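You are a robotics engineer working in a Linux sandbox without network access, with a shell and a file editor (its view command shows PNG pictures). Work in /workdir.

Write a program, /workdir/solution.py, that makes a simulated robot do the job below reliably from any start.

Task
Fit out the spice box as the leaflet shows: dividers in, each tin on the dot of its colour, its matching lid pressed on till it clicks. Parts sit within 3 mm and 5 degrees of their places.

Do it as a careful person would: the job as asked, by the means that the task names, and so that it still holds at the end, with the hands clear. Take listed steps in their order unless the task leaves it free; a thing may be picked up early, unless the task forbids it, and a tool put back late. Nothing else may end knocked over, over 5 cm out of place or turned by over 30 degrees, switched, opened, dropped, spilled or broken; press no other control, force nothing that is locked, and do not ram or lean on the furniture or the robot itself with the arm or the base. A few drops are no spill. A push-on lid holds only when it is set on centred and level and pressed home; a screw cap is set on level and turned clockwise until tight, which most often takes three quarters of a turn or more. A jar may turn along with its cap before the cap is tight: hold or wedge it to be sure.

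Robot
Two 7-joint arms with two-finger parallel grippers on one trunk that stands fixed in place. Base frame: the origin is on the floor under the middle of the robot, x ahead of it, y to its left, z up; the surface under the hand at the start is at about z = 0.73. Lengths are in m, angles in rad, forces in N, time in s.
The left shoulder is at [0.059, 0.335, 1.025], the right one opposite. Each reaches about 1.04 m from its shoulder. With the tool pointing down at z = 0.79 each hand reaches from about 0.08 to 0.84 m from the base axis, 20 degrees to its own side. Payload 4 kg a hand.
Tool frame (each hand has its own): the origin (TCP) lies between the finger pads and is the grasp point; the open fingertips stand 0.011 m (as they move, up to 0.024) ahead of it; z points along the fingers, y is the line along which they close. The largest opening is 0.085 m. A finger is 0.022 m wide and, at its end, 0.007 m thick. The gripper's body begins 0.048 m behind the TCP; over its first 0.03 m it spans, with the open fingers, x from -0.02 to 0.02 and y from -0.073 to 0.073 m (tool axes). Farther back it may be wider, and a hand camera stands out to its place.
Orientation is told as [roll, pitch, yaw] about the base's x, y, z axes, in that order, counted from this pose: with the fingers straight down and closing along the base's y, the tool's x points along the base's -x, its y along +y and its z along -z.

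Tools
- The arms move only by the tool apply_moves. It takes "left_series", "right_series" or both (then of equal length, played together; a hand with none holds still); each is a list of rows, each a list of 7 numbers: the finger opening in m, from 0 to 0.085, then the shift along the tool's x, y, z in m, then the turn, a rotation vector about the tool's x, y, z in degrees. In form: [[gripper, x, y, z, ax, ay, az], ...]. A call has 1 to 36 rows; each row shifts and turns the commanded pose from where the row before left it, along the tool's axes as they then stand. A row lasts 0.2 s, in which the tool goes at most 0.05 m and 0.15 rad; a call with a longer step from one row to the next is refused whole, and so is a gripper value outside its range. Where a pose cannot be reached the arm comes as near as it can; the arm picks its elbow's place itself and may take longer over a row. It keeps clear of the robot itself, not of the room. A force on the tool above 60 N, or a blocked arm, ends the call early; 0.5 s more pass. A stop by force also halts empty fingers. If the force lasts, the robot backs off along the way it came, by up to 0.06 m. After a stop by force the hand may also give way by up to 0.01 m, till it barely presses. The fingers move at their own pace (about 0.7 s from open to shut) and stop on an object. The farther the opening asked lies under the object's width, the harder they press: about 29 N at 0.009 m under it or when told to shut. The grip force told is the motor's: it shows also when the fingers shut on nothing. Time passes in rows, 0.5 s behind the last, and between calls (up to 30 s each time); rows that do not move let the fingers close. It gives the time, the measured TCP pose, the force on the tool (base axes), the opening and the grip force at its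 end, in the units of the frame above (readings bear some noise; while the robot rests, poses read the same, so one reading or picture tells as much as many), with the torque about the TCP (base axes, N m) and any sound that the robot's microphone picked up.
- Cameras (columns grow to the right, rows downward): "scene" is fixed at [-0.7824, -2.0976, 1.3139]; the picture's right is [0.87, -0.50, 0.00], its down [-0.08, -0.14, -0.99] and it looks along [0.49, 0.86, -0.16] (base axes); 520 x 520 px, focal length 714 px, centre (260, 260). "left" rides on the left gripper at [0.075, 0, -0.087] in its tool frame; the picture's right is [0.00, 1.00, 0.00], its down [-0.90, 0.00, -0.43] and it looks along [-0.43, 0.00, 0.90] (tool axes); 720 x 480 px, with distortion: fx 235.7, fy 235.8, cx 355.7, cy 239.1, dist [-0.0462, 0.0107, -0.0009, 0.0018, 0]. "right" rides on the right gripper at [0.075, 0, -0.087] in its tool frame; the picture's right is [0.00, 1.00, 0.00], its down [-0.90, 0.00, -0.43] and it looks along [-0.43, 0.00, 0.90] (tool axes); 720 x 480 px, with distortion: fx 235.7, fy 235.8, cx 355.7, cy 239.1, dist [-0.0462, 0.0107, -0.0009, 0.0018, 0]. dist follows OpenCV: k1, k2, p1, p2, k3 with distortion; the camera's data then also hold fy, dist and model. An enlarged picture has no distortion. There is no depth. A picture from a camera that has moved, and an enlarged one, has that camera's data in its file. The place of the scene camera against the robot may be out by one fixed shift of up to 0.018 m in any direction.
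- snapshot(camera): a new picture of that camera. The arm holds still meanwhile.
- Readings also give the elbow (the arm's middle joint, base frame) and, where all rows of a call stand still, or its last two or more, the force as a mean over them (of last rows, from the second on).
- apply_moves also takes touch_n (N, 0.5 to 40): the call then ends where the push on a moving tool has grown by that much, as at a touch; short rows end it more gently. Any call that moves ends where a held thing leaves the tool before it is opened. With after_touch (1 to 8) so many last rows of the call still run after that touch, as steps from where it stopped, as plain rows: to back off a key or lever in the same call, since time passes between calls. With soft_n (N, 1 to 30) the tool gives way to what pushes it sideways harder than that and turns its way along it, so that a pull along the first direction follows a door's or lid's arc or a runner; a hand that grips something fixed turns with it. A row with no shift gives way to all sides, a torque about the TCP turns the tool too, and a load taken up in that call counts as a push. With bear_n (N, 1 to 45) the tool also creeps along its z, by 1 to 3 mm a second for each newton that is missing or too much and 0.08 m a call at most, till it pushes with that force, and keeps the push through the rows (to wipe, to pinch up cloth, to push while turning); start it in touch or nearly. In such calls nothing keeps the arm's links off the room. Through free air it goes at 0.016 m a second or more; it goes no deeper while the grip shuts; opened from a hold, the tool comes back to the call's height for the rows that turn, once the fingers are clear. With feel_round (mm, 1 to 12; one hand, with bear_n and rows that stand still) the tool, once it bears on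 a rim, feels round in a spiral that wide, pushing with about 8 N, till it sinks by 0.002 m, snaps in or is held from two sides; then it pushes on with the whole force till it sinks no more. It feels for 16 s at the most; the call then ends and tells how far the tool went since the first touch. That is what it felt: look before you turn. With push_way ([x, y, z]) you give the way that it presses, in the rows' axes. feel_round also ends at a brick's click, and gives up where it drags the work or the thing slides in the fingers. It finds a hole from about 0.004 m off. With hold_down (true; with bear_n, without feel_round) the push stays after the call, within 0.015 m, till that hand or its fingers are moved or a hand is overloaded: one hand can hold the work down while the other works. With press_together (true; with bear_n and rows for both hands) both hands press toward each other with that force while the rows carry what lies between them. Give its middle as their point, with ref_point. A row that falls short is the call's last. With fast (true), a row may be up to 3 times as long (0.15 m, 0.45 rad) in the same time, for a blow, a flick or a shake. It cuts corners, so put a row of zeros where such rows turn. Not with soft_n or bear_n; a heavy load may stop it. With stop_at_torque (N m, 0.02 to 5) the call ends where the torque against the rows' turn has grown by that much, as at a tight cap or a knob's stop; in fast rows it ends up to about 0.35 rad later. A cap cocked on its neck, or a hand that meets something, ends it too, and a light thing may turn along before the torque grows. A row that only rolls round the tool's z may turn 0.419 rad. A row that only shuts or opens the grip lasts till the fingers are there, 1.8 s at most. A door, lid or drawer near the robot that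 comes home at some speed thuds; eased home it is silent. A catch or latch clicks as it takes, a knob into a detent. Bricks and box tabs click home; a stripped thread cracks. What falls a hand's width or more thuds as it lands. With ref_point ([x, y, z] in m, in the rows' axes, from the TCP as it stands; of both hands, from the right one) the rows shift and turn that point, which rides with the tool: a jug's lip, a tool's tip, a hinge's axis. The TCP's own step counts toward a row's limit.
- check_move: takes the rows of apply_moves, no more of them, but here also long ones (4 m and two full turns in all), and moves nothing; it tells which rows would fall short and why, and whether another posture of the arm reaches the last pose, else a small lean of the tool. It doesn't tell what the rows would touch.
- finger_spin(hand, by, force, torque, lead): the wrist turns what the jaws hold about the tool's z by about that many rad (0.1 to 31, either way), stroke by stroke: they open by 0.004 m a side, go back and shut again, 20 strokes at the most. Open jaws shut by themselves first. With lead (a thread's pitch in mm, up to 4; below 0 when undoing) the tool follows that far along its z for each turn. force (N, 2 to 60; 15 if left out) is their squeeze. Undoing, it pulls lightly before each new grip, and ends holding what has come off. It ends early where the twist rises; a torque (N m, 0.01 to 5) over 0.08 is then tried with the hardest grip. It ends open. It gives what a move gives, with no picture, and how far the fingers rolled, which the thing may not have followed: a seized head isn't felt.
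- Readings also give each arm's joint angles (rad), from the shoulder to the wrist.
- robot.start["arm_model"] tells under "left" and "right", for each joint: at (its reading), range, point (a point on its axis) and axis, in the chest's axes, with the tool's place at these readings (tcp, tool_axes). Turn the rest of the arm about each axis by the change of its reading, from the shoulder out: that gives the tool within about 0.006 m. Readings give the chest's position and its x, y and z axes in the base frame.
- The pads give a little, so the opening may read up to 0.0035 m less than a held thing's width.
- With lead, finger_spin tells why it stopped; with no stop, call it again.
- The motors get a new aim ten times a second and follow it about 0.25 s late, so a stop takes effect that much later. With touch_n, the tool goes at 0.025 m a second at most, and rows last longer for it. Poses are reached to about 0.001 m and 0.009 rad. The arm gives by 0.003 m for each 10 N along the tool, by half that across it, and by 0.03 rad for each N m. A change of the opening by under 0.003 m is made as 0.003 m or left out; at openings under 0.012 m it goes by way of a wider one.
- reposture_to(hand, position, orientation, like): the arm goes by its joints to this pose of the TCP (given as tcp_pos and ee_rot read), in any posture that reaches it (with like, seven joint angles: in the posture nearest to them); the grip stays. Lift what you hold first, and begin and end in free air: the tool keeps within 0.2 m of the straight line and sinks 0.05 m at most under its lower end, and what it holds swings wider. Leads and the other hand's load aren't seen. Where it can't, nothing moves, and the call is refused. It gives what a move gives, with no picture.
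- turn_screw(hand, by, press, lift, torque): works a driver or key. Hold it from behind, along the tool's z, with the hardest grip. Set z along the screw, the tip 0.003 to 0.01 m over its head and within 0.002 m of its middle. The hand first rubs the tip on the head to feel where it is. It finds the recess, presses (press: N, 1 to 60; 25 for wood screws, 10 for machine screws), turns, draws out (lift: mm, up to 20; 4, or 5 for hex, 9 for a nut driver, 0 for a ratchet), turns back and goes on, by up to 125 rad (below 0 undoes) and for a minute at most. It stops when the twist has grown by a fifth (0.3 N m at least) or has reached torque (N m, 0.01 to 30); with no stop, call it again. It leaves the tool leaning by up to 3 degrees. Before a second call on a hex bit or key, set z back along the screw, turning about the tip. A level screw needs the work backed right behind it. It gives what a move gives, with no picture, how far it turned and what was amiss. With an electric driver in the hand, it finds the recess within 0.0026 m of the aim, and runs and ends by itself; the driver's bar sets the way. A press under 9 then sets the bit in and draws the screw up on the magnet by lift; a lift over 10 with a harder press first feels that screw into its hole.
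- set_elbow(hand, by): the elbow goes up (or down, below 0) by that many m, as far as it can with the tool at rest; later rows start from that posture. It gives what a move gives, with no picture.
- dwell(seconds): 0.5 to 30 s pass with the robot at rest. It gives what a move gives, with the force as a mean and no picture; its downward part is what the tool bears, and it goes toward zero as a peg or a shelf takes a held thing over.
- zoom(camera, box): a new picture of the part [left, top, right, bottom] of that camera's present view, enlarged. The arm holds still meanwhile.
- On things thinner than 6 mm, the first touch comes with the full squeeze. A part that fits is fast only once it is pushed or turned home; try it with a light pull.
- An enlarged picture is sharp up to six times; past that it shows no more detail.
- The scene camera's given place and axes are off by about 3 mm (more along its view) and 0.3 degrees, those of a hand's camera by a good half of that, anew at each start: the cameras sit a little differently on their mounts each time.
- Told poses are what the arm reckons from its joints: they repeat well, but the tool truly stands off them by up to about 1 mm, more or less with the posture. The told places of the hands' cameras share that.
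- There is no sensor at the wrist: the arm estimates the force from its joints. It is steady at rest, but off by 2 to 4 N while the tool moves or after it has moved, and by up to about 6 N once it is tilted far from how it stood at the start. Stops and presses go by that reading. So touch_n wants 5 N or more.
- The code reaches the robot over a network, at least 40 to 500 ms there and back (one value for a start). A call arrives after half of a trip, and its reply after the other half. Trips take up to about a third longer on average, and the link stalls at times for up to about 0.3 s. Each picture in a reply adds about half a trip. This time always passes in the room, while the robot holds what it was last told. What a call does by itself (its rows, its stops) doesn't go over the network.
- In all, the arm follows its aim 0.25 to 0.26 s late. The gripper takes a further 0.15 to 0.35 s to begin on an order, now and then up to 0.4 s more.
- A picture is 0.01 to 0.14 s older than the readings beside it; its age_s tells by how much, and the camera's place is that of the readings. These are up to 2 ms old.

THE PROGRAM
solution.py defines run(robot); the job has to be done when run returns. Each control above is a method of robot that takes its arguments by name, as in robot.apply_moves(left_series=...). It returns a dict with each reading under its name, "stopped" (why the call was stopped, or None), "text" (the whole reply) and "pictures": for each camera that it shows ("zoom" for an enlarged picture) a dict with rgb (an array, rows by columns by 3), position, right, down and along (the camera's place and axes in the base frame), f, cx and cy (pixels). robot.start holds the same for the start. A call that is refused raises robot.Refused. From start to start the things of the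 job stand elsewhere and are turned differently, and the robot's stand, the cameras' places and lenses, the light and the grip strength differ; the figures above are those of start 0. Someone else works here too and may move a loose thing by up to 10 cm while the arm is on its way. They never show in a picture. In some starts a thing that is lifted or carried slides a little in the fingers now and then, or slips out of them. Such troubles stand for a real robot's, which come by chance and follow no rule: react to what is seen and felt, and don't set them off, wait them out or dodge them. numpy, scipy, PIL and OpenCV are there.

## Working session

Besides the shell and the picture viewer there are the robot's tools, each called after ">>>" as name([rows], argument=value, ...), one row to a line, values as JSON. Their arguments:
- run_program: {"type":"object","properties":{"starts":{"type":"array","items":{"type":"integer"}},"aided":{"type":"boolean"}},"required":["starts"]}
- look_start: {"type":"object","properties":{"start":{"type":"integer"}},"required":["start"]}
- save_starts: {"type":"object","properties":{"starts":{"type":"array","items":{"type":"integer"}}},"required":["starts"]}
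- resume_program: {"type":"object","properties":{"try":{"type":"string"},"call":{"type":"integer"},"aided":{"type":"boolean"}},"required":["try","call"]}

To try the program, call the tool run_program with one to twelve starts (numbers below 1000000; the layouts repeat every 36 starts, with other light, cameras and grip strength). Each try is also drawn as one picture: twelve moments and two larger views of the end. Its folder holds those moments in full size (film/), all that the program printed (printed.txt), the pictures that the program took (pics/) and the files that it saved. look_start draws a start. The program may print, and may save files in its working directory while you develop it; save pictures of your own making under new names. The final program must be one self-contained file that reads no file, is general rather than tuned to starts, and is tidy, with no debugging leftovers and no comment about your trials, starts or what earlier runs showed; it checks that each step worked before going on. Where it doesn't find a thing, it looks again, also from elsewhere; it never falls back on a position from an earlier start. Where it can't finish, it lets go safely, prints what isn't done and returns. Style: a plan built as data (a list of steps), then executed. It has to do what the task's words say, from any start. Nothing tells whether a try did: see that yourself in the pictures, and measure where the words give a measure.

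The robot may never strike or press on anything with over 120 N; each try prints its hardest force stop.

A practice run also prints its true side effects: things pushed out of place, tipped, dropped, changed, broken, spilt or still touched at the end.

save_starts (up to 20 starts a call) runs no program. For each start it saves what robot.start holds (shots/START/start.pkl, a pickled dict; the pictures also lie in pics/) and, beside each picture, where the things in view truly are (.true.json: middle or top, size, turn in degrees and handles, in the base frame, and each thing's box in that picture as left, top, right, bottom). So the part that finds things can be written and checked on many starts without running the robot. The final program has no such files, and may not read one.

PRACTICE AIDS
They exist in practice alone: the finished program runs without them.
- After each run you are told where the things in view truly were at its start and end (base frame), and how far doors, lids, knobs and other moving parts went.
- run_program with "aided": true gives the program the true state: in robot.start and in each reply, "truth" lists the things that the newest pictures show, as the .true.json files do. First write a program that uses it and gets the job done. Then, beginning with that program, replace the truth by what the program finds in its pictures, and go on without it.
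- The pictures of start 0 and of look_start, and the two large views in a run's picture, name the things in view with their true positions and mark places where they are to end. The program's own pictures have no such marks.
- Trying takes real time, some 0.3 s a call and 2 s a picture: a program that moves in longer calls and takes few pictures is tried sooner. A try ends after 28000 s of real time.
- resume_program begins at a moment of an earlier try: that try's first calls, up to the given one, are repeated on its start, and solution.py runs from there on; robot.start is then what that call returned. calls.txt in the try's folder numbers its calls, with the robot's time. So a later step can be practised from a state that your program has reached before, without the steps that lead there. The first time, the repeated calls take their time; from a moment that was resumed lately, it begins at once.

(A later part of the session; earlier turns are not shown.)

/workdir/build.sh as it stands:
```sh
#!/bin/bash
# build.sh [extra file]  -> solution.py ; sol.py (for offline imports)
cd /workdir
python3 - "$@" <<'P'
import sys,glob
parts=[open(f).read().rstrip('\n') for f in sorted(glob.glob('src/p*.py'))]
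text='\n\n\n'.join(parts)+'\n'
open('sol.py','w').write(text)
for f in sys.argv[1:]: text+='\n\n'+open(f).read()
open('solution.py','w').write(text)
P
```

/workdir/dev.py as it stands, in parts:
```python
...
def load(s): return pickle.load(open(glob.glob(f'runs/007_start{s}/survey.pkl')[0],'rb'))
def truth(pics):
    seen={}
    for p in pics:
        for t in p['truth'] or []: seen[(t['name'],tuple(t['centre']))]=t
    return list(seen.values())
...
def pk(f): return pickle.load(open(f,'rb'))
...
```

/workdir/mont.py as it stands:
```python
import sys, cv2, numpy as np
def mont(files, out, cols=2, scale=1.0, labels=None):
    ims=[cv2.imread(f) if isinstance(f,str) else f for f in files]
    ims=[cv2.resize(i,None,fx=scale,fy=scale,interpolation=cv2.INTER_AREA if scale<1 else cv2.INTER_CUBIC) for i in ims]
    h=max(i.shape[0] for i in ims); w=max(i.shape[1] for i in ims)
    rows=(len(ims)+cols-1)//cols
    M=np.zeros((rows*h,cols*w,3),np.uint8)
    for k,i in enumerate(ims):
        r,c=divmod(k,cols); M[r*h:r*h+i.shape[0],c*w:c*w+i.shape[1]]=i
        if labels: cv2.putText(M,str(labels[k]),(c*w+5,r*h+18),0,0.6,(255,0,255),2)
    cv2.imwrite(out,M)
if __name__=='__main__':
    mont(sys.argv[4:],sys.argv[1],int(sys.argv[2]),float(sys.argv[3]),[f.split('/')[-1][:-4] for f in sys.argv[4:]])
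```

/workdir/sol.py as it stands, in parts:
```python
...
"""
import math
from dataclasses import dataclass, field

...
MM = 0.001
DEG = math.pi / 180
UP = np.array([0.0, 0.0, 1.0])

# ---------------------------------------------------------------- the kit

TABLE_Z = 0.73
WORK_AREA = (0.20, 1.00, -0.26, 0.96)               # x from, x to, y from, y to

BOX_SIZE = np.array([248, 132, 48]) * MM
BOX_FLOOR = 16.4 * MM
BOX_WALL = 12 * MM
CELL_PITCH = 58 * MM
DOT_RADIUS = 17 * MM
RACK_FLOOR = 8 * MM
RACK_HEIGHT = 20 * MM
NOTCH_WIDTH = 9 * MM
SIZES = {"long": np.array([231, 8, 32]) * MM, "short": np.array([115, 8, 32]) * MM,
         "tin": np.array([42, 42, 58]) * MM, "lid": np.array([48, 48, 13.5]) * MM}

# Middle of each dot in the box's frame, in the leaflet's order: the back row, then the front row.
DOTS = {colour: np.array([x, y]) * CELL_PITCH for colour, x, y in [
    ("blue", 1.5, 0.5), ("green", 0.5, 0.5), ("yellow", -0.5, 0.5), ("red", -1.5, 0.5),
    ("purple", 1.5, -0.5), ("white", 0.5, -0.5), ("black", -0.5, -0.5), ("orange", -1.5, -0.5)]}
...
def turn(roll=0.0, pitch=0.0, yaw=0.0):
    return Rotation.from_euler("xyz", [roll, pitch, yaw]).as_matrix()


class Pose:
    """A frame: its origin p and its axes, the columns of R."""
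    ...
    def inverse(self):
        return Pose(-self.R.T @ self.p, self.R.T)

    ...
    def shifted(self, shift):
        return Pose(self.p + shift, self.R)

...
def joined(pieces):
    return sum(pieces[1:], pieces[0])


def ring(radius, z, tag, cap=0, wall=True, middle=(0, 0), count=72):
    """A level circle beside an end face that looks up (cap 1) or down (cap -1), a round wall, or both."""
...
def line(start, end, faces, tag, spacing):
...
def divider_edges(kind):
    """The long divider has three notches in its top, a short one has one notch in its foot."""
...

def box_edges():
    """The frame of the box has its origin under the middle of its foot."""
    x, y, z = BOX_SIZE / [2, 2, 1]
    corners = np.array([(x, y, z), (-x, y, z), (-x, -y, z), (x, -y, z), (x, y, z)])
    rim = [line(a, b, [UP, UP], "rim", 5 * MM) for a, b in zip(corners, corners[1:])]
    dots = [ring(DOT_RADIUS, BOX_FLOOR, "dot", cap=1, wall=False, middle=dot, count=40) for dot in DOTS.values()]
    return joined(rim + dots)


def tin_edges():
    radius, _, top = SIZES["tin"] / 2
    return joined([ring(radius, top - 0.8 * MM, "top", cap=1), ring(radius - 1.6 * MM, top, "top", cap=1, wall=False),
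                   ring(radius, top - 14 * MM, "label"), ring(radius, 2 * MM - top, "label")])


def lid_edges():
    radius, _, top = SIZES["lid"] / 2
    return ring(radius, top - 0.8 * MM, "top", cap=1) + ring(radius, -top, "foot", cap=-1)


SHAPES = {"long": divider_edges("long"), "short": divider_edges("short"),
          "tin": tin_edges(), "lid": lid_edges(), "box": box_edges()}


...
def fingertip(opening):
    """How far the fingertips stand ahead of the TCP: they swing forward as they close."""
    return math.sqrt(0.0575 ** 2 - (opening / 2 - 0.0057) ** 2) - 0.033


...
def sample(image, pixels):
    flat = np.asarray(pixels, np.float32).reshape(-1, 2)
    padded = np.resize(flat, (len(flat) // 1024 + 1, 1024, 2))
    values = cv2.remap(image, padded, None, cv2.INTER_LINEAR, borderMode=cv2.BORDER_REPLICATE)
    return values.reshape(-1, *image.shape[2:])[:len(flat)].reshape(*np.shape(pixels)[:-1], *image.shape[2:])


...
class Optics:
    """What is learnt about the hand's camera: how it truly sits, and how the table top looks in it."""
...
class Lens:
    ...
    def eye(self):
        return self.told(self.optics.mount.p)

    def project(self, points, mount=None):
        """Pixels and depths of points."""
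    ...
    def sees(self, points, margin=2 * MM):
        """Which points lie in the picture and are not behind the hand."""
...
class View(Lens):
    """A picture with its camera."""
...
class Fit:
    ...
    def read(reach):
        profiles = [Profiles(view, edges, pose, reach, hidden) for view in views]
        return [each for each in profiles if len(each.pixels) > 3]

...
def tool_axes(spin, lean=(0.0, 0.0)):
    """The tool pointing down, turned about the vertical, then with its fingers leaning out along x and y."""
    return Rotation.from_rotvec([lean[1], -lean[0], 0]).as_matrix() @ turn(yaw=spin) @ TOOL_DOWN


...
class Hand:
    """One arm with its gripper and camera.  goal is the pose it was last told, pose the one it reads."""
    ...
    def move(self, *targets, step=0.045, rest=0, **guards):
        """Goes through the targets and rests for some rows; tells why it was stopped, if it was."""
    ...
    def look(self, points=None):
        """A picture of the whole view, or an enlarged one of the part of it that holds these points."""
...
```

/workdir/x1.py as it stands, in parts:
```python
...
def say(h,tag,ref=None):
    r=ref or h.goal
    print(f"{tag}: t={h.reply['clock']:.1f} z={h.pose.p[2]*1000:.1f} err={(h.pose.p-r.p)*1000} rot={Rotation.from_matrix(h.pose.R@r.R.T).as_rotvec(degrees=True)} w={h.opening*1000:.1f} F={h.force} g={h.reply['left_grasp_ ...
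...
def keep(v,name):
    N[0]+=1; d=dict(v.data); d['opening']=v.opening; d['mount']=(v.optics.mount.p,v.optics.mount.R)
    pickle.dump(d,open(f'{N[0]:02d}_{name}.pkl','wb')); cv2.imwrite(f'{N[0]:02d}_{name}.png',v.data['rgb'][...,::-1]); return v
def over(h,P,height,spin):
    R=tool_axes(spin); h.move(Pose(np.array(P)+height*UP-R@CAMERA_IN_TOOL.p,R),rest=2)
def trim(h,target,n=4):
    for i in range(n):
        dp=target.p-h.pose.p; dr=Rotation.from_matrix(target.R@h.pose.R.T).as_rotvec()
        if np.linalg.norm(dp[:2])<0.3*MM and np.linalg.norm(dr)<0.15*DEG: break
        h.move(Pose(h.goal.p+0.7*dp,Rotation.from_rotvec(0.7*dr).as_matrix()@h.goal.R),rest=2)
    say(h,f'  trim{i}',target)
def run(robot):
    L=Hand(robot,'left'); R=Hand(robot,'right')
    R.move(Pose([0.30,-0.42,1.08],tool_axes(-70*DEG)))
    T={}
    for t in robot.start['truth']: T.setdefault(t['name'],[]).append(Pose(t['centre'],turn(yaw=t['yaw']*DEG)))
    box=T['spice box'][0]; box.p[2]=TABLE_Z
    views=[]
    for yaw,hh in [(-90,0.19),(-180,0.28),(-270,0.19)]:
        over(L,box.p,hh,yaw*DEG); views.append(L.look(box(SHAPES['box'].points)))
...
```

```bash
cd /workdir/runs/009_start1; grep -v lifted printed.txt | cut -c1-170 | sed -n '63,78p'; python3 ../../mont.py ../../view/a.png 3 0.6 02_long_shut.png 04_long_hover.png 06_short_shut.png 13_short_top.png 14_short_shut.png 20_tin_hover.png 23_tin_held.png 30_lid_shut.png 32_lid_hover.png 33_lid_pressed.png 38_lid_pressed.png 39_end.png
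```

```text
  rest: t=253.1 z=806.6 err=[0.29 0.03 0.26] rot=[ 0.08  0.16 -0.4 ] w=41.2 F=[-0.1 -0.8 -0.5] g=24.9 []
  open: t=254.9 z=806.5 err=[0.29 0.03 0.16] rot=[ 0.08  0.16 -0.4 ] w=50.4 F=[ 0.  -0.6 -0.8] g=0.1 []
== lid red
  fit [492.65  68.53 737.  ] 23.000000000000004 0.7777777777777778
  trim3: t=266.8 z=754.7 err=[ 0.37 -0.14  0.48] rot=[-0.16  0.   -0.22] w=66.5 F=[-0.6 -1.5 -0.3] g=0.0 []
  shut: t=268.5 z=754.7 err=[ 0.47 -0.04  0.48] rot=[-0.12  0.04  0.18] w=48.3 F=[-1.1 -1.4 -0.2] g=25.4 []
  held [-0.27 -0.39 17.74]
  trim3: t=279.4 z=841.2 err=[-0.22 -0.08  0.75] rot=[-0.08 -0.08  0.  ] w=48.3 F=[ 0.8 -1.2 -1.6] g=26.8 []
  down None: t=282.1 z=819.1 err=[ 0.4  -0.22 -1.34] rot=[ 0.12  0.2  -0.12] w=48.3 F=[-0.4 -1.1  1.4] g=26.3 []
  rest: t=283.4 z=819.1 err=[ 0.5  -0.22 -1.34] rot=[ 0.08  0.16 -0.12] w=48.3 F=[-0.2 -1.2  1.2] g=26.2 []
  press None: t=284.7 z=819.1 err=[ 0.7  -0.22 -1.34] rot=[ 0.08  0.16 -0.12] w=48.3 F=[-1.2 -1.3  3.7] g=26.2 []
  press None: t=286.0 z=819.0 err=[ 0.5  -0.12 -1.44] rot=[ 0.04 -0.04 -0.06] w=48.3 F=[-0.2 -1.6  5. ] g=26.5 []
  press None: t=287.4 z=818.9 err=[ 0.6  -0.12 -1.54] rot=[ 0.08 -0.08 -0.06] w=48.3 F=[-0.9 -1.5  8.2] g=26.5 []
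  press None: t=288.7 z=818.9 err=[ 0.8  -0.02 -1.54] rot=[ 0.08 -0.08 -0.06] w=48.3 F=[-1.4 -1.6 10. ] g=26.0 []
  press None: t=290.0 z=818.9 err=[ 1.3   0.18 -1.54] rot=[ 0.08 -0.08 -0.06] w=48.3 F=[-2.5 -1.7 13.2] g=26.3 []
  press None: t=291.3 z=818.9 err=[ 1.6  -0.02 -1.54] rot=[ 0.16 -0.24  0.06] w=48.3 F=[-2.7 -0.8 14.5] g=26.4 []
```

View /workdir/view/a.png

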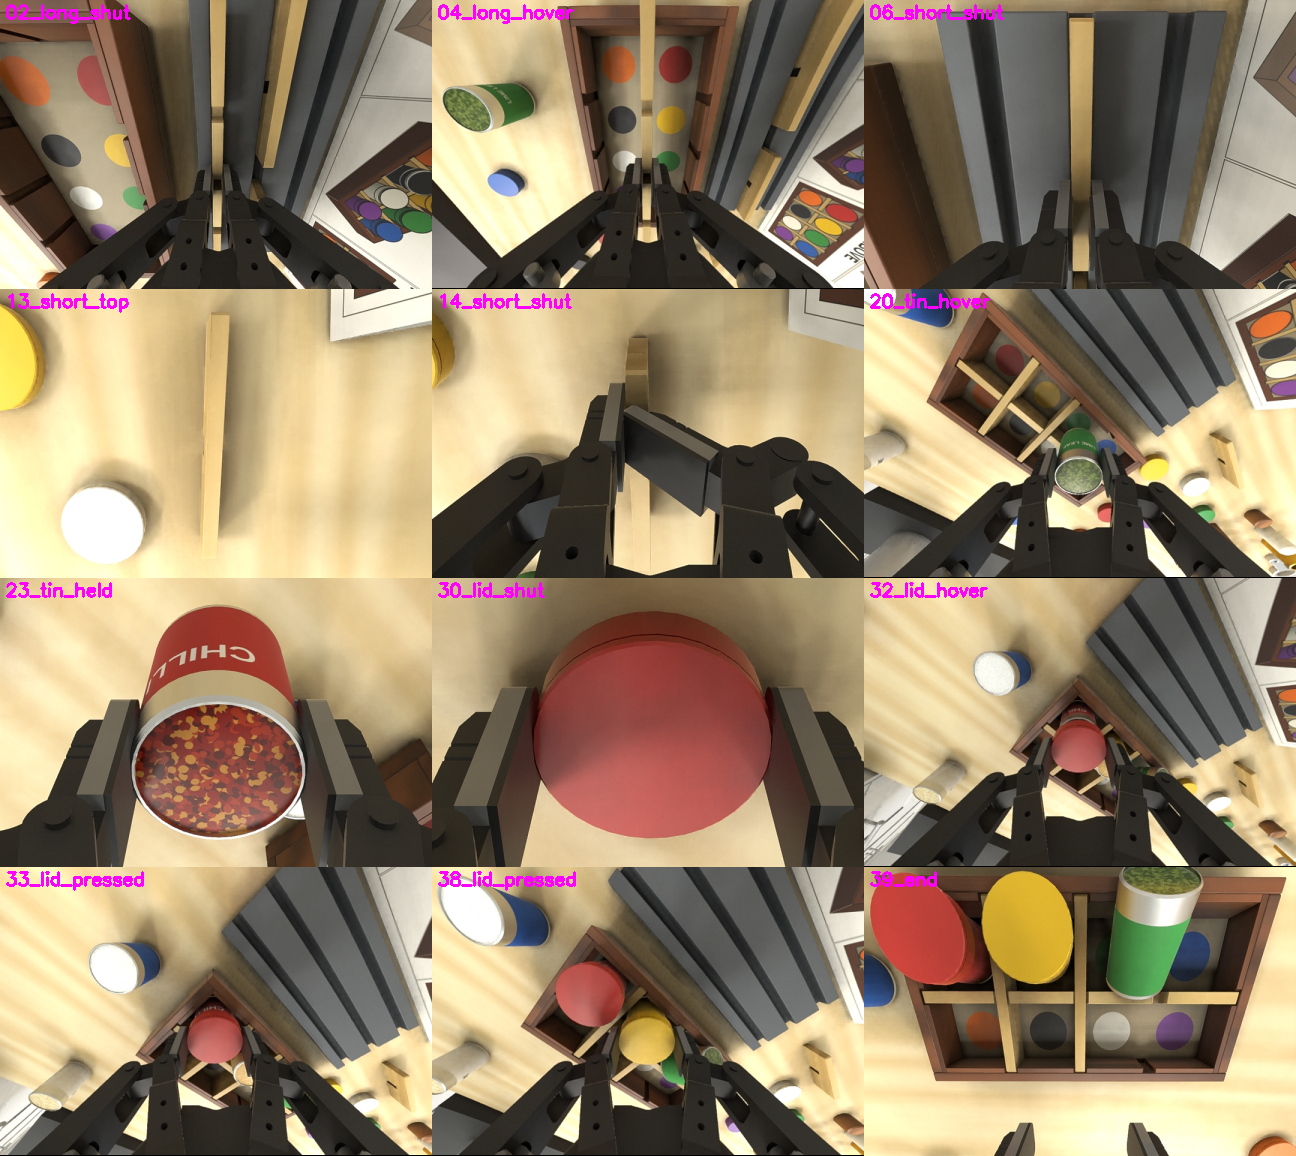

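```bash
cd /workdir/runs/009_start1; grep -i -c -E "click|sound|heard" calls.txt printed.txt; sed -n '195,216p' calls.txt | cut -c1-200; python3 ../../mont.py ../../view/a.png 2 0.8 17_tin_top.png 18_tin_shut.png 19_tin_held.png 20_tin_hover.png; grep -A4 "tin green" printed.txt | cut -c1-200;  grep lifted printed.txt | cut -c1-150
```

```text
calls.txt:0
printed.txt:0
195 306.9 s zoom
196 308.4 s apply_moves
197 310.1 s apply_moves
198 310.3 s zoom
199 313.0 s apply_moves
200 314.3 s apply_moves
201 315.6 s apply_moves
202 317.0 s apply_moves
203 318.3 s apply_moves
204 318.5 s snapshot
205 321.0 s apply_moves
206 322.3 s apply_moves
207 323.6 s apply_moves
208 324.9 s apply_moves
209 326.2 s apply_moves
210 327.5 s apply_moves
211 328.9 s apply_moves
212 330.2 s apply_moves
213 331.5 s apply_moves
214 332.8 s apply_moves
215 333.1 s snapshot
216 335.8 s apply_moves
== tin green
  fit [401.61 338.2  759.  ] 145.0 0.9828571428571429
  trim3: t=174.8 z=790.6 err=[-0.86  0.4   0.21] rot=[ 0.2  0.2 -0.1] w=60.0 F=[-0.1 -0.1 -1.6] g=0.0 []
  shut: t=176.6 z=790.8 err=[-0.76  0.4   0.41] rot=[ 0.2  0.2 -0.1] w=42.1 F=[-0.3 -0.5 -0.7] g=25.6 []
  held [ 0.26  0.98 31.84]
  lifted: t=36.6 z=900.4 err=[-0.22 -0.88  0.36] rot=[ 0.11 -0.   -0.01] w=8.0 F=[-0.1 -0.7 -1.1] g=28.4 []
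  lifted: t=68.3 z=900.0 err=[-0.04  0.03  0.04] rot=[-0.11  0.   -0.14] w=8.0 F=[-0.1 -1.3  0.5] g=28.8 []
  lifted: t=104.5 z=900.3 err=[-0.44 -0.75  0.27] rot=[-0.11 -0.11 -0.32] w=8.0 F=[ 0.  -0.4 -0.7] g=28.8 []
  lifted: t=146.4 z=904.9 err=[-7.36 31.06  4.88] rot=[-0.35 -0.45 -9.04] w=16.3 F=[-0.1 -0.9 -0.9] g=19.4 []
  lifted: t=180.0 z=901.0 err=[39.04 80.23  0.99] rot=[-0.27 -0.39 -8.98] w=42.1 F=[-0.6 -1.1 -1.4] g=25.7 []
  lifted: t=209.6 z=902.0 err=[-0.15 -0.63  2.  ] rot=[0.28 0.12 0.01] w=42.1 F=[ 0.7 -1.4 -2. ] g=25.8 []
  lifted: t=238.8 z=899.6 err=[ 0.9   0.78 -0.43] rot=[-0.    0.16  0.01] w=41.2 F=[-0.6 -0.7 -1.1] g=25.4 []
  lifted: t=271.9 z=899.8 err=[ 0.43 -0.86 -0.23] rot=[-0.2  -0.04  0.18] w=48.3 F=[-0.7 -1.5 -1. ] g=26.8 []
  lifted: t=310.1 z=900.5 err=[ 1.08 -0.17  0.5 ] rot=[0.   0.   0.13] w=48.1 F=[-0.4 -0.5  0. ] g=25.2 []
```

View /workdir/view/a.png

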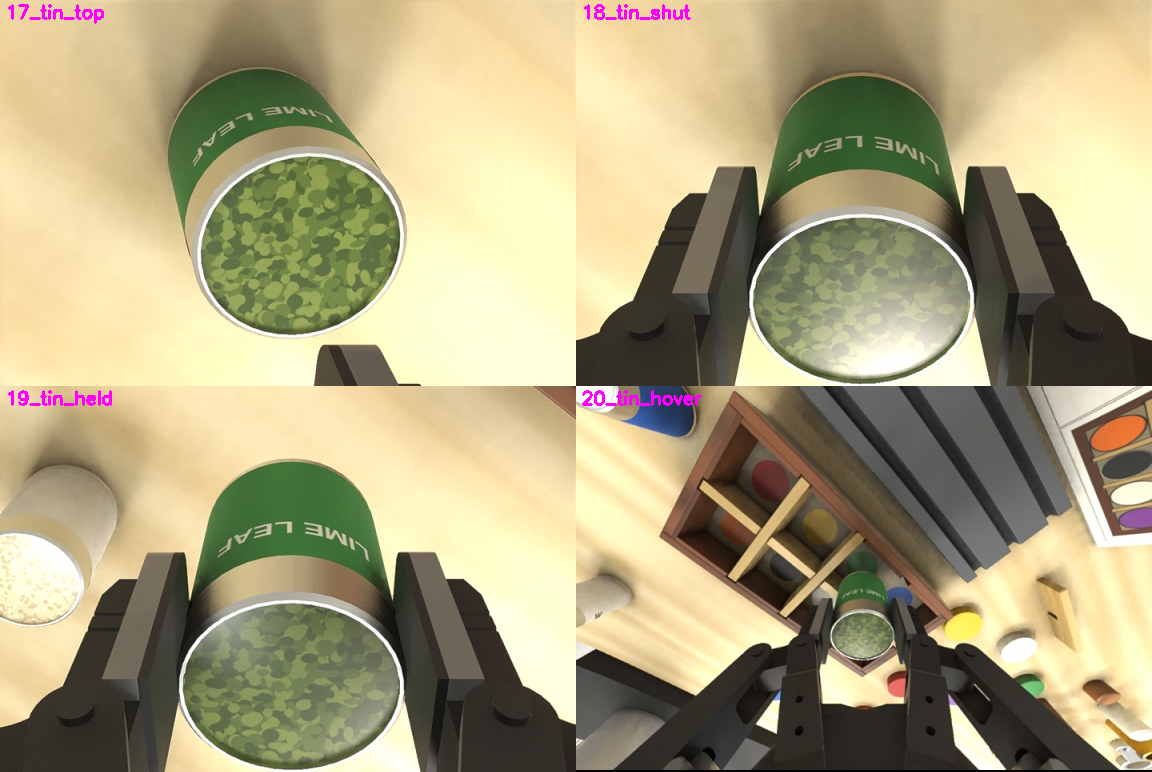

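```bash
cd /workdir; python3 - <<'EOF'
s=open('x1.py').read()
open('xlib.py','w').write(s[:s.index('def run(robot)')])
EOF
cat > x2.py <<'EOF'
def run(robot):
    L=Hand(robot,'left')
    def press(xy,tag):
        L.grip=0.0
        R=tool_axes(-135*DEG); top=0.8088
        G=Pose([*xy,top+fingertip(0)],R)
        L.move(Pose([*xy,0.9],R),G.shifted(0.01*UP),rest=3); trim(L,G.shifted(0.01*UP))
        s=L.move(L.goal.shifted(-0.015*UP),step=0.002,touch_n=5); say(L,'touch',G)
        for i in range(12):
            s=L.move(L.goal.shifted(-0.0015*UP),rest=2); say(L,'  press',G)
            if L.force[2]>42: break
        keep(L.look(),tag)
        L.move(Pose([*xy,0.9],R),rest=1); say(L,'up')
    press((0.595,0.378),'red')
    print({k:v for k,v in L.reply.items() if k not in('truth','pictures','text') and not k.startswith(('left_','right_'))})
    L.grip=0.0
    R=tool_axes(-135*DEG); xy=(0.596,0.319); G=Pose([*xy,0.8088+fingertip(0)],R)
    L.move(Pose([*xy,0.9],R),G.shifted(0.003*UP),rest=3); say(L,'over',G)
    L.move(rest=8,bear_n=35); say(L,'bear',G)
    L.move(rest=2); say(L,'rest',G)
    L.goal=L.pose
    L.move(Pose([*xy,0.9],R),rest=2); say(L,'up')
    L.grip=0.026
    L.move(Pose([0.587,0.29,0.9],tool_axes(-180*DEG)),rest=2); say(L,'a')
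    over(L,[0.729,0.05,0.746],0.19,-90*DEG); say(L,'b'); print(L.reply['left_joint angles'],L.reply['stopped'])
    L.goal=L.pose
    L.move(Pose([0.6,0.2,0.95],tool_axes(-180*DEG)),rest=2); say(L,'c')
    L.move(Pose([0.85,0.2,0.95],tool_axes(-180*DEG)),rest=2); say(L,'far'); print(L.reply['left_joint angles'],L.reply['stopped'])
    L.move(Pose([0.6,0.2,0.95],tool_axes(-180*DEG)),rest=2); say(L,'back')
    L.goal=L.pose
    over(L,[0.595,0.35,0.80],0.2,-180*DEG); keep(L.look([[0.56,0.29,0.8],[0.62,0.41,0.8]]),'end')
EOF
./build.sh xlib.py x2.py
```

```text
(no output)
```

>>> resume_program(try="009_start1", call=218, aided=true)

```text
start 1: the program crashed; ended at 394 s after 30 calls; force stops 0; side effects: none; picture: runs/010_start1/film.png
truly, at the start (base frame, m): spice box middle [0.565, 0.29, 0.754], turned -90.0 degrees; long divider middle [0.681, 0.3, 0.754], turned -90.0 degrees; short divider middle [0.721, 0.374, 0.754], turned -90.0 degrees; short divider middle [0.721, 0.226, 0.754], turned -90.0 degrees; short divider middle [0.729, 0.05, 0.746], turned 81.0 degrees; red tin middle [0.618, 0.582, 0.759], turned 154.0 degrees; yellow tin middle [0.593, 0.676, 0.759], turned 32.0 degrees; green tin middle [0.403, 0.34, 0.759], turned 145.0 degrees; blue tin middle [0.577, 0.478, 0.759], turned -97.0 degrees; orange tin middle [0.74, 0.482, 0.759], turned 100.0 degrees; black tin middle [0.324, 0.673, 0.759], turned -100.0 degrees; white tin middle [0.339, 0.461, 0.759], turned -27.0 degrees; purple tin middle [0.498, 0.665, 0.759], turned -157.0 degrees; red lid middle [0.494, 0.069, 0.737], turned 23.0 degrees; yellow lid middle [0.626, 0.109, 0.737], turned -117.0 degrees; green lid middle [0.633, -0.086, 0.737], turned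 143.0 degrees
truly, at the end (base frame, m): spice box middle [0.565, 0.29, 0.754], turned -90.0 degrees; long divider middle [0.565, 0.29, 0.762], turned -90.0 degrees; short divider middle [0.565, 0.348, 0.762], turned -180.0 degrees; short divider middle [0.565, 0.29, 0.762], turned -180.0 degrees; short divider middle [0.723, 0.038, 0.746], turned 82.0 degrees; red tin middle [0.597, 0.378, 0.775], turned 154.0 degrees; yellow tin middle [0.598, 0.319, 0.775], turned 32.0 degrees; green tin middle [0.598, 0.25, 0.788], turned 113.0 degrees; blue tin middle [0.577, 0.478, 0.759], turned -97.0 degrees; orange tin middle [0.74, 0.482, 0.759], turned 100.0 degrees; white tin middle [0.339, 0.461, 0.759], turned -27.0 degrees; red lid middle [0.597, 0.378, 0.801], turned 23.0 degrees; yellow lid middle [0.598, 0.319, 0.801], turned -119.0 degrees; green lid middle [0.633, -0.086, 0.737], turned 143.0 degrees; blue lid middle [0.335, 0.209, 0.737], turned 66.0 degrees; orange lid middle [0.385, 0.046, 0.737], turned -40.0 degrees
-2.72] rot=[-0.28 -0.69 -0.16] w=0.0 F=[-5.6 -2.1 25.1] g=19.1 []
up: t=368.5 z=899.3 err=[-0.39 -1.84 -0.66] rot=[ 0.32 -0.24  0.3 ] w=0.0 F=[ 0.  -1.3 -2.2] g=23.6 []
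{'stopped': None, 'clock': 368.5, "left joints allow a turn about the tool's z of": [4.538, -3.142], 'chest position': [0.0, -0.0, 1.0247], 'chest axes': [[1.0, 0.0, 0.0], [0.0, 1.0, 0.0], [0.0, 0.0, 1.0]]}
over: t=370.6 z=835.5 err=[-0.19 -1.24  2.52] rot=[0.4  0.16 0.3 ] w=0.0 F=[-0.1 -2.1  0.1] g=23.1 []
bear: t=372.9 z=830.3 err=[ 1.01 -1.14 -2.68] rot=[ 0.24 -0.32  0.18] w=0.0 F=[-9.5 -1.3 34.4] g=19.2 ['heard: snap']
rest: t=374.1 z=830.2 err=[ 1.21 -1.04 -2.78] rot=[ 0.2  -0.36  0.3 ] w=0.0 F=[-9.3 -1.3 34.4] g=18.7 []
up: t=375.6 z=879.1 err=[ -1.09  -0.04 -20.86] rot=[-0.08  0.32 -0.22] w=0.0 F=[-0.4 -1.8 -0.2] g=23.6 []
a: t=378.3 z=878.9 err=[ -1.09   0.16 -21.06] rot=[ 0.    0.52 -0.32] w=26.0 F=[ 0.5 -0.9 -1.1] g=0.1 []
b: t=382.6 z=830.7 err=[-18.69  32.26 -18.76] rot=[-0.11  0.12 -8.89] w=26.0 F=[ 0.1 -1.  -0.9] g=0.1 ['left hand out of reach, approached as far as the arm can: row 14 (row 14: joint 4 at its end (1 is at the shoulder); short by 0.013 m and 0.052 rad)']
[0.468, 1.389, 0.557, 0.04, -0.555, 1.719, -1.862] None
c: t=386.6 z=950.1 err=[1.01 0.26 0.14] rot=[-0.17 -0.17 -0.32] w=26.0 F=[-0.1 -2.  -2.4] g=0.1 []
far: t=389.1 z=949.9 err=[-103.79    0.46   -0.06] rot=[-0.   -0.4  -0.03] w=26.0 F=[ 0.6 -1.9 -1.1] g=0.1 ['left hand out of reach, approached as far as the arm can: row 4 (row 4: joint 4 at its end (1 is at the shoulder); short by 0.022 m and 0.0 rad)']
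[0.192, 1.22, 0.316, 0.051, -0.311, 1.868, -0.175] None
back: t=392.4 z=948.4 err=[-104.39    1.36   -1.56] rot=[-0.11 -0.4  -0.03] w=26.0 F=[-0.4 -0.7 -1.4] g=0.1 []
Traceback (most recent call last):
  File "solution.py", line 561, in run
    over(L,[0.595,0.35,0.80],0.2,-180*DEG); keep(L.look([[0.56,0.29,0.8],[0.62,0.41,0.8]]),'end')
                                                 ~~~~~~^^^^^^^^^^^^^^^^^^^^^^^^^^^^^^^^^^^
  File "solution.py", line 494, in look
    pixels, _ = self.lens().project(points)
                ~~~~~~~~~^^
  File "solution.py", line 506, in lens
    camera = self.robot.start["pictures"][self.side]
             ~~~~~~~~~~~~~~~~~~~~~~~~~~~~^^^^^^^^^^^
KeyError: 'left'
```

```bash
cd /workdir/runs/010_start1; head -16 printed.txt | cut -c1-230; python3 -c "
import pickle; d=pickle.load(open('/workdir/shots/1/start.pkl','rb')); print(d['arm_model']); print([ (k,v) for k,v in d.items() if 'allow' in k])"
```

```text
  trim3: t=348.4 z=843.0 err=[ 0.2   0.3  -0.02] rot=[-0.28 -0.12 -0.16] w=0.0 F=[-0.5 -1.6 -0.7] g=23.2 []
touch: t=350.9 z=832.3 err=[ 0.    0.3  -0.72] rot=[-0.28 -0.12 -0.16] w=0.0 F=[ 0.6 -1.8 -0.1] g=19.1 ["stopped in row 8 (left hand): the force on the tool changed by as much as was asked; the commanded pose now lies on the row's
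  press: t=352.3 z=832.2 err=[ 0.2   0.3  -0.82] rot=[-0.28 -0.12 -0.16] w=0.0 F=[-0.2 -1.9  2.4] g=18.8 []
  press: t=353.6 z=832.1 err=[ 0.4   0.3  -0.92] rot=[-0.28 -0.12 -0.16] w=0.0 F=[-0.7 -1.9  4.4] g=19.0 []
  press: t=354.9 z=832.1 err=[ 0.4   0.4  -0.92] rot=[-0.28 -0.28 -0.22] w=0.0 F=[-0.3 -2.3  5.4] g=18.8 []
  press: t=356.3 z=832.0 err=[ 0.6   0.4  -1.02] rot=[-0.37 -0.36 -0.22] w=0.0 F=[-1.  -2.3  8.6] g=19.2 []
  press: t=357.6 z=832.0 err=[ 0.9   0.5  -1.02] rot=[-0.28 -0.45 -0.22] w=0.0 F=[-1.5 -2.3 10.5] g=18.4 []
  press: t=358.9 z=831.7 err=[ 1.3   0.3  -1.32] rot=[-0.24 -0.49 -0.22] w=0.0 F=[-2.  -1.4 13.5] g=19.5 []
  press: t=360.2 z=831.6 err=[ 1.5   0.5  -1.42] rot=[-0.33 -0.57 -0.22] w=0.0 F=[-1.9 -2.4 15.1] g=18.8 []
  press: t=361.6 z=831.5 err=[ 1.7   0.3  -1.52] rot=[-0.24 -0.65 -0.22] w=0.0 F=[-2.2 -2.  16.3] g=18.8 []
  press: t=362.9 z=830.5 err=[ 1.5   0.4  -2.52] rot=[-0.33 -0.57 -0.22] w=0.0 F=[-3.2 -2.  18.5] g=18.7 ['heard: snap']
  press: t=364.2 z=830.4 err=[ 1.9   0.3  -2.62] rot=[-0.33 -0.65 -0.16] w=0.0 F=[-4.4 -1.9 21.6] g=18.8 []
  press: t=365.5 z=830.4 err=[ 1.9   0.3  -2.62] rot=[-0.33 -0.65 -0.16] w=0.0 F=[-5.1 -2.  23.4] g=19.1 []
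  press: t=366.8 z=830.3 err=[ 1.9   0.3  -2.72] rot=[-0.28 -0.69 -0.16] w=0.0 F=[-5.6 -2.1 25.1] g=19.1 []
up: t=368.5 z=899.3 err=[-0.39 -1.84 -0.66] rot=[ 0.32 -0.24  0.3 ] w=0.0 F=[ 0.  -1.3 -2.2] g=23.6 []
{'stopped': None, 'clock': 368.5, "left joints allow a turn about the tool's z of": [4.538, -3.142], 'chest position': [0.0, -0.0, 1.0247], 'chest axes': [[1.0, 0.0, 0.0], [0.0, 1.0, 0.0], [0.0, 0.0, 1.0]]}
{'left': {'at': [-0.33179, 0.37856, 0.46565, 1.34687, -0.16685, 1.45648, -2.3527], 'range': [[-3.05433, 3.05433], [-2.19911, 2.19911], [-3.05433, 3.05433], [0.03491, 2.53073], [-3.05433, 3.05433], [-2.04204, 2.04204], [-3.05433, 3.05433]], 'point': [[0.06, 0.33, -0.1284], [0.0582, 0.3351, 0.0], [0.1297, 0.3664, 0.1955], [0.2076, 0.3873, 0.3899], [0.3579, 0.5296, 0.3647], [0.4322, 0.604, 0.3525], [0.432, 0.6039, 0.185]], 'axis': [[0.0, 0.0, -1.0], [-0.3258, 0.9454, 0.0], [0.3495, 0.1204, 0.9292], [-0.6855, 0.7089, 0.166], [0.7003, 0.7044, -0.1157], [-0.7091, 0.7052, 0.001], [-0.0019, -0.0004, -1.0]], 'slides': [False, False, False, False, False, False, False], 'tcp': [0.4318, 0.6038, 0.043], 'tool_axes': [[-1.0, 0.0007, 0.0019], [0.0007, 1.0, -0.0004], [-0.0019, -0.0004, -1.0]]}, 'right': {'at': [0.86952, 0.43354, -0.00681, 1.22505, 0.00297, 1.48318, 2.26526], 'range': [[-3.05433, 3.05433], [-2.19911, 2.19911], [-3.05433, 3.05433], [0.03491, 2.53073], [-3.05433, 3.05433], [-2.04204, 2.04204], [-3.05433, 3.05433]], 'point': [[0.06, -0.33, -0.1284], [0.0641, -0.3335, 0.0], [0.126, -0.2701, 0.1909], [0.1781, -0.1984, 0.3819], [0.3061, -0.0349, 0.3636], [0.3736, 0.0463, 0.3543], [0.3734, 0.0464, 0.1868]], 'axis': [[0.0, 0.0, 1.0], [-0.7641, 0.6452, 0.0], [-0.271, -0.321, -0.9075], [-0.7681, 0.6404, 0.0029], [-0.6377, -0.7653, 0.0878], [-0.7682, 0.6402, 0.0], [0.0001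, 0.0002, 1.0]], 'slides': [False, False, False, False, False, False, False], 'tcp': [0.3734, 0.0464, 0.0448], 'tool_axes': [[-1.0, 0.0002, 0.0001], [0.0002, 1.0, -0.0002], [-0.0001, -0.0002, -1.0]]}}
[]
```

```bash
cd /workdir
python3 - <<'EOF'
p='/workdir/src/p1_geometry.py'
s=open(p).read()
s=s.replace('''BOX_SIZE = np.array([248, 132, 48]) * MM
BOX_FLOOR = 16.4 * MM
BOX_WALL = 12 * MM
CELL_PITCH = 58 * MM
DOT_RADIUS = 17 * MM
RACK_FLOOR = 8 * MM
RACK_HEIGHT = 20 * MM
NOTCH_WIDTH = 9 * MM
SIZES = {"long": np.array([231, 8, 32]) * MM, "short": np.array([115, 8, 32]) * MM,
         "tin": np.array([42, 42, 58]) * MM, "lid": np.array([48, 48, 13.5]) * MM}
''','''SIZES = {kind: np.array(size) * MM for kind, size in {
    "box": (248, 132, 48), "rack": (271, 120, 20), "long": (231, 8, 32), "short": (115, 8, 32),
    "tin": (42, 42, 58), "lid": (48.2, 48.2, 13.5)}.items()}
DIVIDERS = ("long", "short")
ROUND = ("tin", "lid")
BOX_FLOOR = -8 * MM                                 # in the frame of the box; every frame is at its thing's middle
BOX_WALL = 12 * MM
CELL_PITCH = 58 * MM
DOT_RADIUS = 17 * MM
RACK_FLOOR = 8 * MM
NOTCH_WIDTH = 9 * MM
''')
a=s.index('def box_edges'); b=s.index('def tin_edges')
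s=s[:a]+'''def rim_edges(kind):
    x, y, z = SIZES[kind] / 2
    corners = np.array([(x, y, z), (-x, y, z), (-x, -y, z), (x, -y, z), (x, y, z)])
    return joined([line(a, b, [UP, UP], "top", 5 * MM) for a, b in zip(corners, corners[1:])])


def box_edges():
    dots = [ring(DOT_RADIUS, BOX_FLOOR + 0.4 * MM, "dot", cap=1, wall=False, middle=dot, count=40) for dot in DOTS.values()]
    return joined([rim_edges("box"), *dots])


'''+s[b:]
s=s.replace('''SHAPES = {"long": divider_edges("long"), "short": divider_edges("short"),
          "tin": tin_edges(), "lid": lid_edges(), "box": box_edges()}
''','''SHAPES = {"box": box_edges(), "rack": rim_edges("rack"), "long": divider_edges("long"),
          "short": divider_edges("short"), "tin": tin_edges(), "lid": lid_edges()}


@dataclass
class Block:
    """A solid cuboid, or a cylinder about its z."""
    pose: Pose
    half: np.ndarray
    round: bool = False

    def gap(self, points):
        """How far points lie outside it; below zero inside."""
        local = np.abs(self.pose.inverse()(points))
        if self.round:
            local = np.stack([np.hypot(local[..., 0], local[..., 1]), 0 * local[..., 1], local[..., 2]], axis=-1)
        beyond = local - self.half
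        return np.linalg.norm(np.maximum(beyond, 0), axis=-1) + np.minimum(beyond.max(-1), 0)

    def hides(self, eye, points, margin=MM):
        start, half = self.pose.inverse()(eye), self.half + margin
        way = self.pose.inverse()(points) - start + 1e-9
        ends = np.sort([(-half - start) / way, (half - start) / way], axis=0)
        enter, leave = ends[0].max(-1), np.minimum(ends[1].min(-1), 1 - 3 * margin / np.linalg.norm(way, axis=-1))
        if not self.round:
            return enter < leave
        nearest = np.clip(-way[:, :2] @ start[:2] / np.sum(way[:, :2] ** 2, axis=1), enter, leave)
        return (enter < leave) & (np.linalg.norm(start[:2] + nearest[:, None] * way[:, :2], axis=1) < half[0])

    def corners(self):
        if self.round:
            return self.pose(np.vstack([ring(self.half[0], z, "", count=16).points for z in self.half[2] * SIGNS]))
        return self.pose(self.half * list(itertools.product(SIGNS, repeat=3)))


@dataclass(eq=False)
class Thing:
    kind: str
    pose: Pose
    colour: str = ""

    def __str__(self):
        return f"{self.kind} divider" if self.kind in DIVIDERS else f"{self.colour} {self.kind}".strip()

    @property
    def body(self):
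        return Block(self.pose, SIZES[self.kind] / 2, self.kind in ROUND)

    def blocks(self):
        """What is solid of it: of the box, its four walls."""
        if self.kind != "box":
            return [self.body]
        half = SIZES["box"] / 2
        return [Block(self.pose @ Pose(sign * axis * (half - BOX_WALL / 2)), np.where(axis, BOX_WALL / 2, half))
                for axis in np.eye(3)[:2] for sign in SIGNS]
''')
s=s.replace("import math\n","import itertools\nimport math\n").replace("UP = np.array([0.0, 0.0, 1.0])\n","UP = np.array([0.0, 0.0, 1.0])\nSIGNS = np.array([-1, 1])\n")
open(p,'w').write(s)
EOF
cat > src/p3_scene.py <<'EOF'
# ---------------------------------------------------------------- finding things on the table

def grid(area, cell, z):
    xs, ys = np.arange(area[0], area[1], cell), np.arange(area[2], area[3], cell)
    return np.stack(np.broadcast_arrays(xs[:, None], ys[None, :], z), axis=-1)


def table_tint(views):
    """The tint of the bare table top: the commonest of the wood-like ones."""
    points = grid(WORK_AREA, 0.01, TABLE_Z).reshape(-1, 3)
    tint = np.vstack([view.tint(points[view.sees(points)]) + view.optics.table for view in views])
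    return np.median(tint[(np.abs(tint[:, 1] - 0.4) < 0.3) & (np.abs(tint[:, 2] - 0.07) < 0.1)], axis=0)


class Chart:
    """The edges that the views agree on at one height, as complex numbers: strength and twice the direction."""
    CELL = 2 * MM

    def __init__(self, views, z):
        self.points = grid(WORK_AREA, self.CELL, z)
        total, weight = np.zeros(self.points.shape[:2], np.complex64), np.full(self.points.shape[:2], 0.3, np.float32)
        for view in views:
            reach = 1.3 * (view.eye[2] - z)
            middle = (view.eye[:2] - WORK_AREA[::2]) / self.CELL
            patch = tuple(slice(max(0, int(at - reach / self.CELL)), max(0, int(at + reach / self.CELL))) for at in middle)
            points = self.points[patch]
            if min(points.shape[:2]) < 3:
                continue
            tint = view.tint(points) * np.float32([1, 1.5, 2])
            slope = cv2.Sobel(tint, -1, 0, 1, scale=1 / 8) + 1j * cv2.Sobel(tint, -1, 1, 0, scale=1 / 8)
            edge = np.sum(slope ** 2, axis=-1)
            steepness = np.sqrt(np.abs(edge)) + 1e-6
            trust = view.sees(points) * np.clip(1.2 - np.linalg.norm((points - view.eye)[..., :2], axis=-1) / reach, 0, 1)
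            total[patch] += trust * edge / steepness / (steepness + 0.05)
            weight[patch] += trust
        self.edges = total / weight

    def peaks(self, score, apart, count):
        best = (score == ndimage.maximum_filter(score, int(apart / self.CELL))) & (score > 0.12)
        cells = np.argwhere(best)[np.argsort(-score[best])[:count]]
        return [tuple(cell) for cell in cells]

    def match(self, points, normals):
        """How well an outline, given about its middle, fits at each cell."""
        size = int(np.abs(points).max() / self.CELL) + 2
        kernel = np.zeros((2 * size + 1, 2 * size + 1), np.complex64)
        np.add.at(kernel, tuple(np.rint(points / self.CELL).astype(int).T + size), normals ** 2 / len(points))
        return sum(cv2.filter2D(np.ascontiguousarray(part(self.edges)), -1, np.ascontiguousarray(part(kernel)),
                                borderType=cv2.BORDER_CONSTANT) for part in (np.real, np.imag))

    def circles(self, radius, count):
        normals = np.exp(2j * math.pi * np.arange(120) / 120)
        score = self.match(radius * np.column_stack([normals.real, normals.imag]), normals)
        return [(Pose(self.points[cell]), score[cell]) for cell in self.peaks(score, radius, count)]

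    def rectangles(self, length, width, count):
        along, across = (np.arange(-size / 2, size / 2, MM) for size in (length, width))
        outline = np.r_[along + 0.5j * width, along - 0.5j * width, 1j * across + length / 2, 1j * across - length / 2]
        normals = np.r_[np.full(2 * len(along), 1j), np.ones(2 * len(across))]
        score, yaws = np.zeros((2, *self.edges.shape), np.float32)
        for yaw in np.arange(0, math.pi, 3 * self.CELL / length):
            turned = outline * np.exp(1j * yaw)
            found = self.match(np.column_stack([turned.real, turned.imag]), normals * np.exp(1j * yaw))
            yaws[found > score] = yaw
            score = np.maximum(score, found)
        return [(Pose(self.points[cell], turn(yaw=yaws[cell])), score[cell]) for cell in self.peaks(score, 0.024, count)]
EOF
./build.sh; cat > t7.py <<'EOF'
import sys,time
from sol import *
from dev import load,truth
np.set_printoptions(precision=3,suppress=True,linewidth=170)
for s in map(int,sys.argv[1:]):
    pics=load(s); o=Optics(); views=[View(p,0.085,o) for p in pics]; o.table=table_tint(views)
    T=truth(pics)
    def name(P,kinds):
        d=[(np.linalg.norm(np.array(t['centre'][:2])-P.p[:2]),t['name']) for t in T if any(k in t['name'] for k in kinds)]
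        m=min(d); return f'{m[1].split()[0]}:{m[0]*1000:.0f}' if m[0]<0.012 else f'({P.p[0]:.2f},{P.p[1]:.2f})'
    print('== start',s)
    for tag,z,fn,k in [('box',.778,lambda c:c.rectangles(.248,.132,3),['box']),('rack',.75,lambda c:c.rectangles(.271,.12,3),['box']),('tin',.787,lambda c:c.circles(.0205,12),['tin']),('lid',.743,lambda c:c.circles(.024,13),['lid']),
        ('s762',.762,lambda c:c.rectangles(.115,.008,10),['short']),('s770',.770,lambda c:c.rectangles(.115,.008,10),['short']),('l770',.770,lambda c:c.rectangles(.231,.008,5),['long']),('sflat',.738,lambda c:c.rectangles(.115,.032,5),['short'])]:
        t0=time.time(); c=Chart(views,z); t1=time.time(); r=fn(c)
        print(tag,f'{t1-t0:.1f}+{time.time()-t1:.1f}s',' '.join(f'{name(P,k)}={sc:.2f}' for P,sc in r))
EOF
python3 t7.py 0 11 18
```

```text
== start 0
box 0.2+1.9s spice:1=0.65 (0.45,0.34)=0.34 (0.71,0.30)=0.33
rack 0.3+2.0s (0.71,0.31)=0.58 (0.73,0.31)=0.56 (0.70,0.31)=0.44
tin 0.2+0.0s blue:1=0.74 orange:1=0.72 green:1=0.70 red:2=0.66 black:1=0.64 purple:2=0.63 yellow:0=0.61 (0.57,-0.08)=0.56 (0.76,-0.01)=0.51 white:3=0.46 (0.58,0.06)=0.45 (0.71,-0.15)=0.44
lid 0.3+0.0s (0.47,0.20)=0.78 (0.55,0.19)=0.78 yellow:1=0.77 red:0=0.76 (0.78,-0.01)=0.76 (0.69,-0.11)=0.74 green:2=0.71 (0.56,-0.10)=0.71 (0.57,0.73)=0.53 (0.66,0.67)=0.51 (0.64,0.59)=0.45 (0.44,0.49)=0.45 (0.53,-0.21)=0.43
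s762 0.3+1.2s (0.71,0.26)=0.67 (0.67,0.25)=0.66 short:2=0.66 (0.75,0.26)=0.66 (0.75,0.37)=0.66 (0.67,0.31)=0.65 (0.75,0.31)=0.65 (0.79,0.17)=0.64 (0.67,0.37)=0.64 (0.66,0.30)=0.59
s770 0.2+1.2s short:1=0.71 (0.67,0.31)=0.70 (0.67,0.37)=0.69 (0.67,0.26)=0.67 (0.74,0.27)=0.66 (0.75,0.36)=0.65 (0.75,0.31)=0.65 (0.67,0.27)=0.64 (0.79,0.17)=0.63 (0.71,0.27)=0.56
l770 0.2+2.5s long:2=0.72 (0.75,0.30)=0.70 (0.71,0.33)=0.63 (0.78,0.24)=0.57 (0.78,0.36)=0.52
sflat 0.3+1.3s (0.73,0.23)=0.53 (0.74,0.39)=0.52 (0.73,0.25)=0.50 (0.70,0.39)=0.49 (0.78,0.39)=0.49
== start 11
box 0.2+2.0s spice:2=0.68 (0.56,0.27)=0.41 (0.56,0.35)=0.39
rack 0.3+2.2s (0.72,0.30)=0.56 (0.74,0.30)=0.52 (0.69,0.30)=0.46
tin 0.2+0.0s orange:4=0.74 purple:2=0.73 blue:3=0.70 black:3=0.70 red:5=0.68 green:2=0.65 white:2=0.57 yellow:4=0.53 (0.70,-0.16)=0.45 (0.66,-0.06)=0.41 (0.37,0.16)=0.40 (0.63,0.01)=0.40
lid 0.3+0.0s (0.46,0.10)=0.80 yellow:4=0.79 green:2=0.79 (0.63,0.02)=0.78 (0.36,0.15)=0.77 (0.38,0.26)=0.76 (0.66,-0.07)=0.75 red:1=0.74 (0.66,0.66)=0.51 (0.59,0.49)=0.51 (0.46,0.52)=0.44 (0.72,-0.18)=0.44 (0.53,-0.21)=0.43
s762 0.3+1.2s (0.72,0.25)=0.69 (0.68,0.24)=0.68 short:4=0.68 (0.68,0.36)=0.68 short:2=0.67 (0.68,0.30)=0.66 (0.79,0.18)=0.64 (0.78,0.24)=0.64 (0.75,0.28)=0.60 (0.72,0.29)=0.60
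s770 0.2+1.2s short:4=0.72 (0.68,0.29)=0.70 (0.68,0.36)=0.70 short:2=0.69 (0.68,0.24)=0.69 (0.68,0.27)=0.64 (0.78,0.18)=0.63 (0.78,0.24)=0.62 (0.72,0.25)=0.61 (0.78,0.33)=0.60
l770 0.2+2.4s long:2=0.69 (0.72,0.31)=0.64 (0.78,0.30)=0.64 (0.78,0.32)=0.64 (0.75,0.29)=0.61
sflat 0.3+1.3s short:3=0.62 (0.74,0.22)=0.54 (0.70,0.22)=0.52 (0.74,0.37)=0.52 (0.77,0.22)=0.52
== start 18
box 0.2+1.7s spice:1=0.67 (0.64,0.41)=0.49 (0.61,0.44)=0.46
rack 0.3+2.0s (0.77,0.40)=0.60 (0.74,0.40)=0.47 spice:9=0.47
tin 0.2+0.0s blue:2=0.72 red:3=0.72 black:2=0.71 green:3=0.66 purple:3=0.66 orange:2=0.61 yellow:2=0.59 white:2=0.58 (0.73,0.02)=0.49 (0.76,-0.22)=0.42 (0.60,0.02)=0.42 (0.59,-0.08)=0.41
lid 0.2+0.0s (0.65,0.14)=0.81 green:1=0.81 red:1=0.79 yellow:1=0.77 (0.59,0.03)=0.77 (0.38,0.15)=0.77 (0.74,0.03)=0.73 (0.74,0.11)=0.71 (0.65,0.70)=0.48 (0.56,0.59)=0.45 (0.65,0.61)=0.44 (0.63,0.80)=0.44 (0.41,0.65)=0.43
s762 0.2+1.1s (0.73,0.47)=0.68 (0.73,0.45)=0.67 (0.73,0.43)=0.67 (0.73,0.34)=0.67 (0.73,0.41)=0.67 (0.77,0.45)=0.67 (0.73,0.38)=0.66 (0.77,0.34)=0.66 (0.77,0.47)=0.66 (0.77,0.43)=0.66
s770 0.2+1.1s (0.73,0.44)=0.68 (0.73,0.47)=0.68 (0.73,0.35)=0.67 (0.76,0.44)=0.66 (0.76,0.35)=0.65 (0.76,0.42)=0.65 (0.80,0.44)=0.65 (0.76,0.40)=0.65 (0.76,0.47)=0.65 (0.80,0.35)=0.65
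l770 0.2+2.2s (0.73,0.41)=0.69 (0.76,0.41)=0.66 (0.80,0.41)=0.65 (0.80,0.38)=0.64 (0.82,0.40)=0.63
sflat 0.3+1.2s (0.75,0.48)=0.61 (0.75,0.32)=0.60 (0.79,0.48)=0.59 (0.79,0.32)=0.58 (0.75,0.36)=0.56
```

```bash
cd /workdir; cat > t8.py <<'EOF'
import sys,time
from sol import *
from dev import *
from mont import mont
np.set_printoptions(precision=3,suppress=True,linewidth=170)
pics=load(1); o=Optics(); m=pk('runs/009_start1/01_long_top.pkl')['mount']; o.mount=Pose(*m)
views=[View(p,0.085,o) for p in pics]; o.table=table_tint(views)
ims=[]
for z in (0.73,0.74,0.75,0.76):
    pts=grid((0.62,0.90,0.08,0.55),0.0007,z)
    acc=[]
    for v in views:
        if np.linalg.norm(v.eye[:2]-[0.72,0.3])<0.24:
            im=sample(v.smooth,v.project(pts)[0]); im[~v.sees(pts)]=np.nan; acc.append(im)
    im=np.nan_to_num(np.nanmean(acc,0))[::-1,::-1,::-1].clip(0,255).astype(np.uint8); ims.append(np.ascontiguousarray(im))
mont(ims,'view/a.png',2,1.0,['730','740','750','760'])
for v in views:
    if np.linalg.norm(v.eye[:2]-[0.72,0.3])<0.24: print(v.eye, v.tint(np.array([[0.70,0.3,0.75],[0.745,0.3,0.75],[0.745,0.2,0.75]])).ravel())
EOF
python3 t8.py 2>&1 | grep -v Warn
```

```text
[0.62  0.22  1.033] [-0.911 -0.341 -0.061 -0.841 -0.348 -0.053 -0.27   0.265  0.051]
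[0.62  0.459 1.033] [-0.695 -0.348 -0.07  -0.63  -0.36  -0.07  -0.054  0.241  0.05 ]
[0.68  0.459 1.038] [-0.722 -0.348 -0.069 -0.554 -0.375 -0.066 -0.54  -0.373 -0.074]
[0.68  0.22  1.037] [-0.912 -0.34  -0.066 -0.752 -0.367 -0.077 -0.697 -0.368 -0.068]
```

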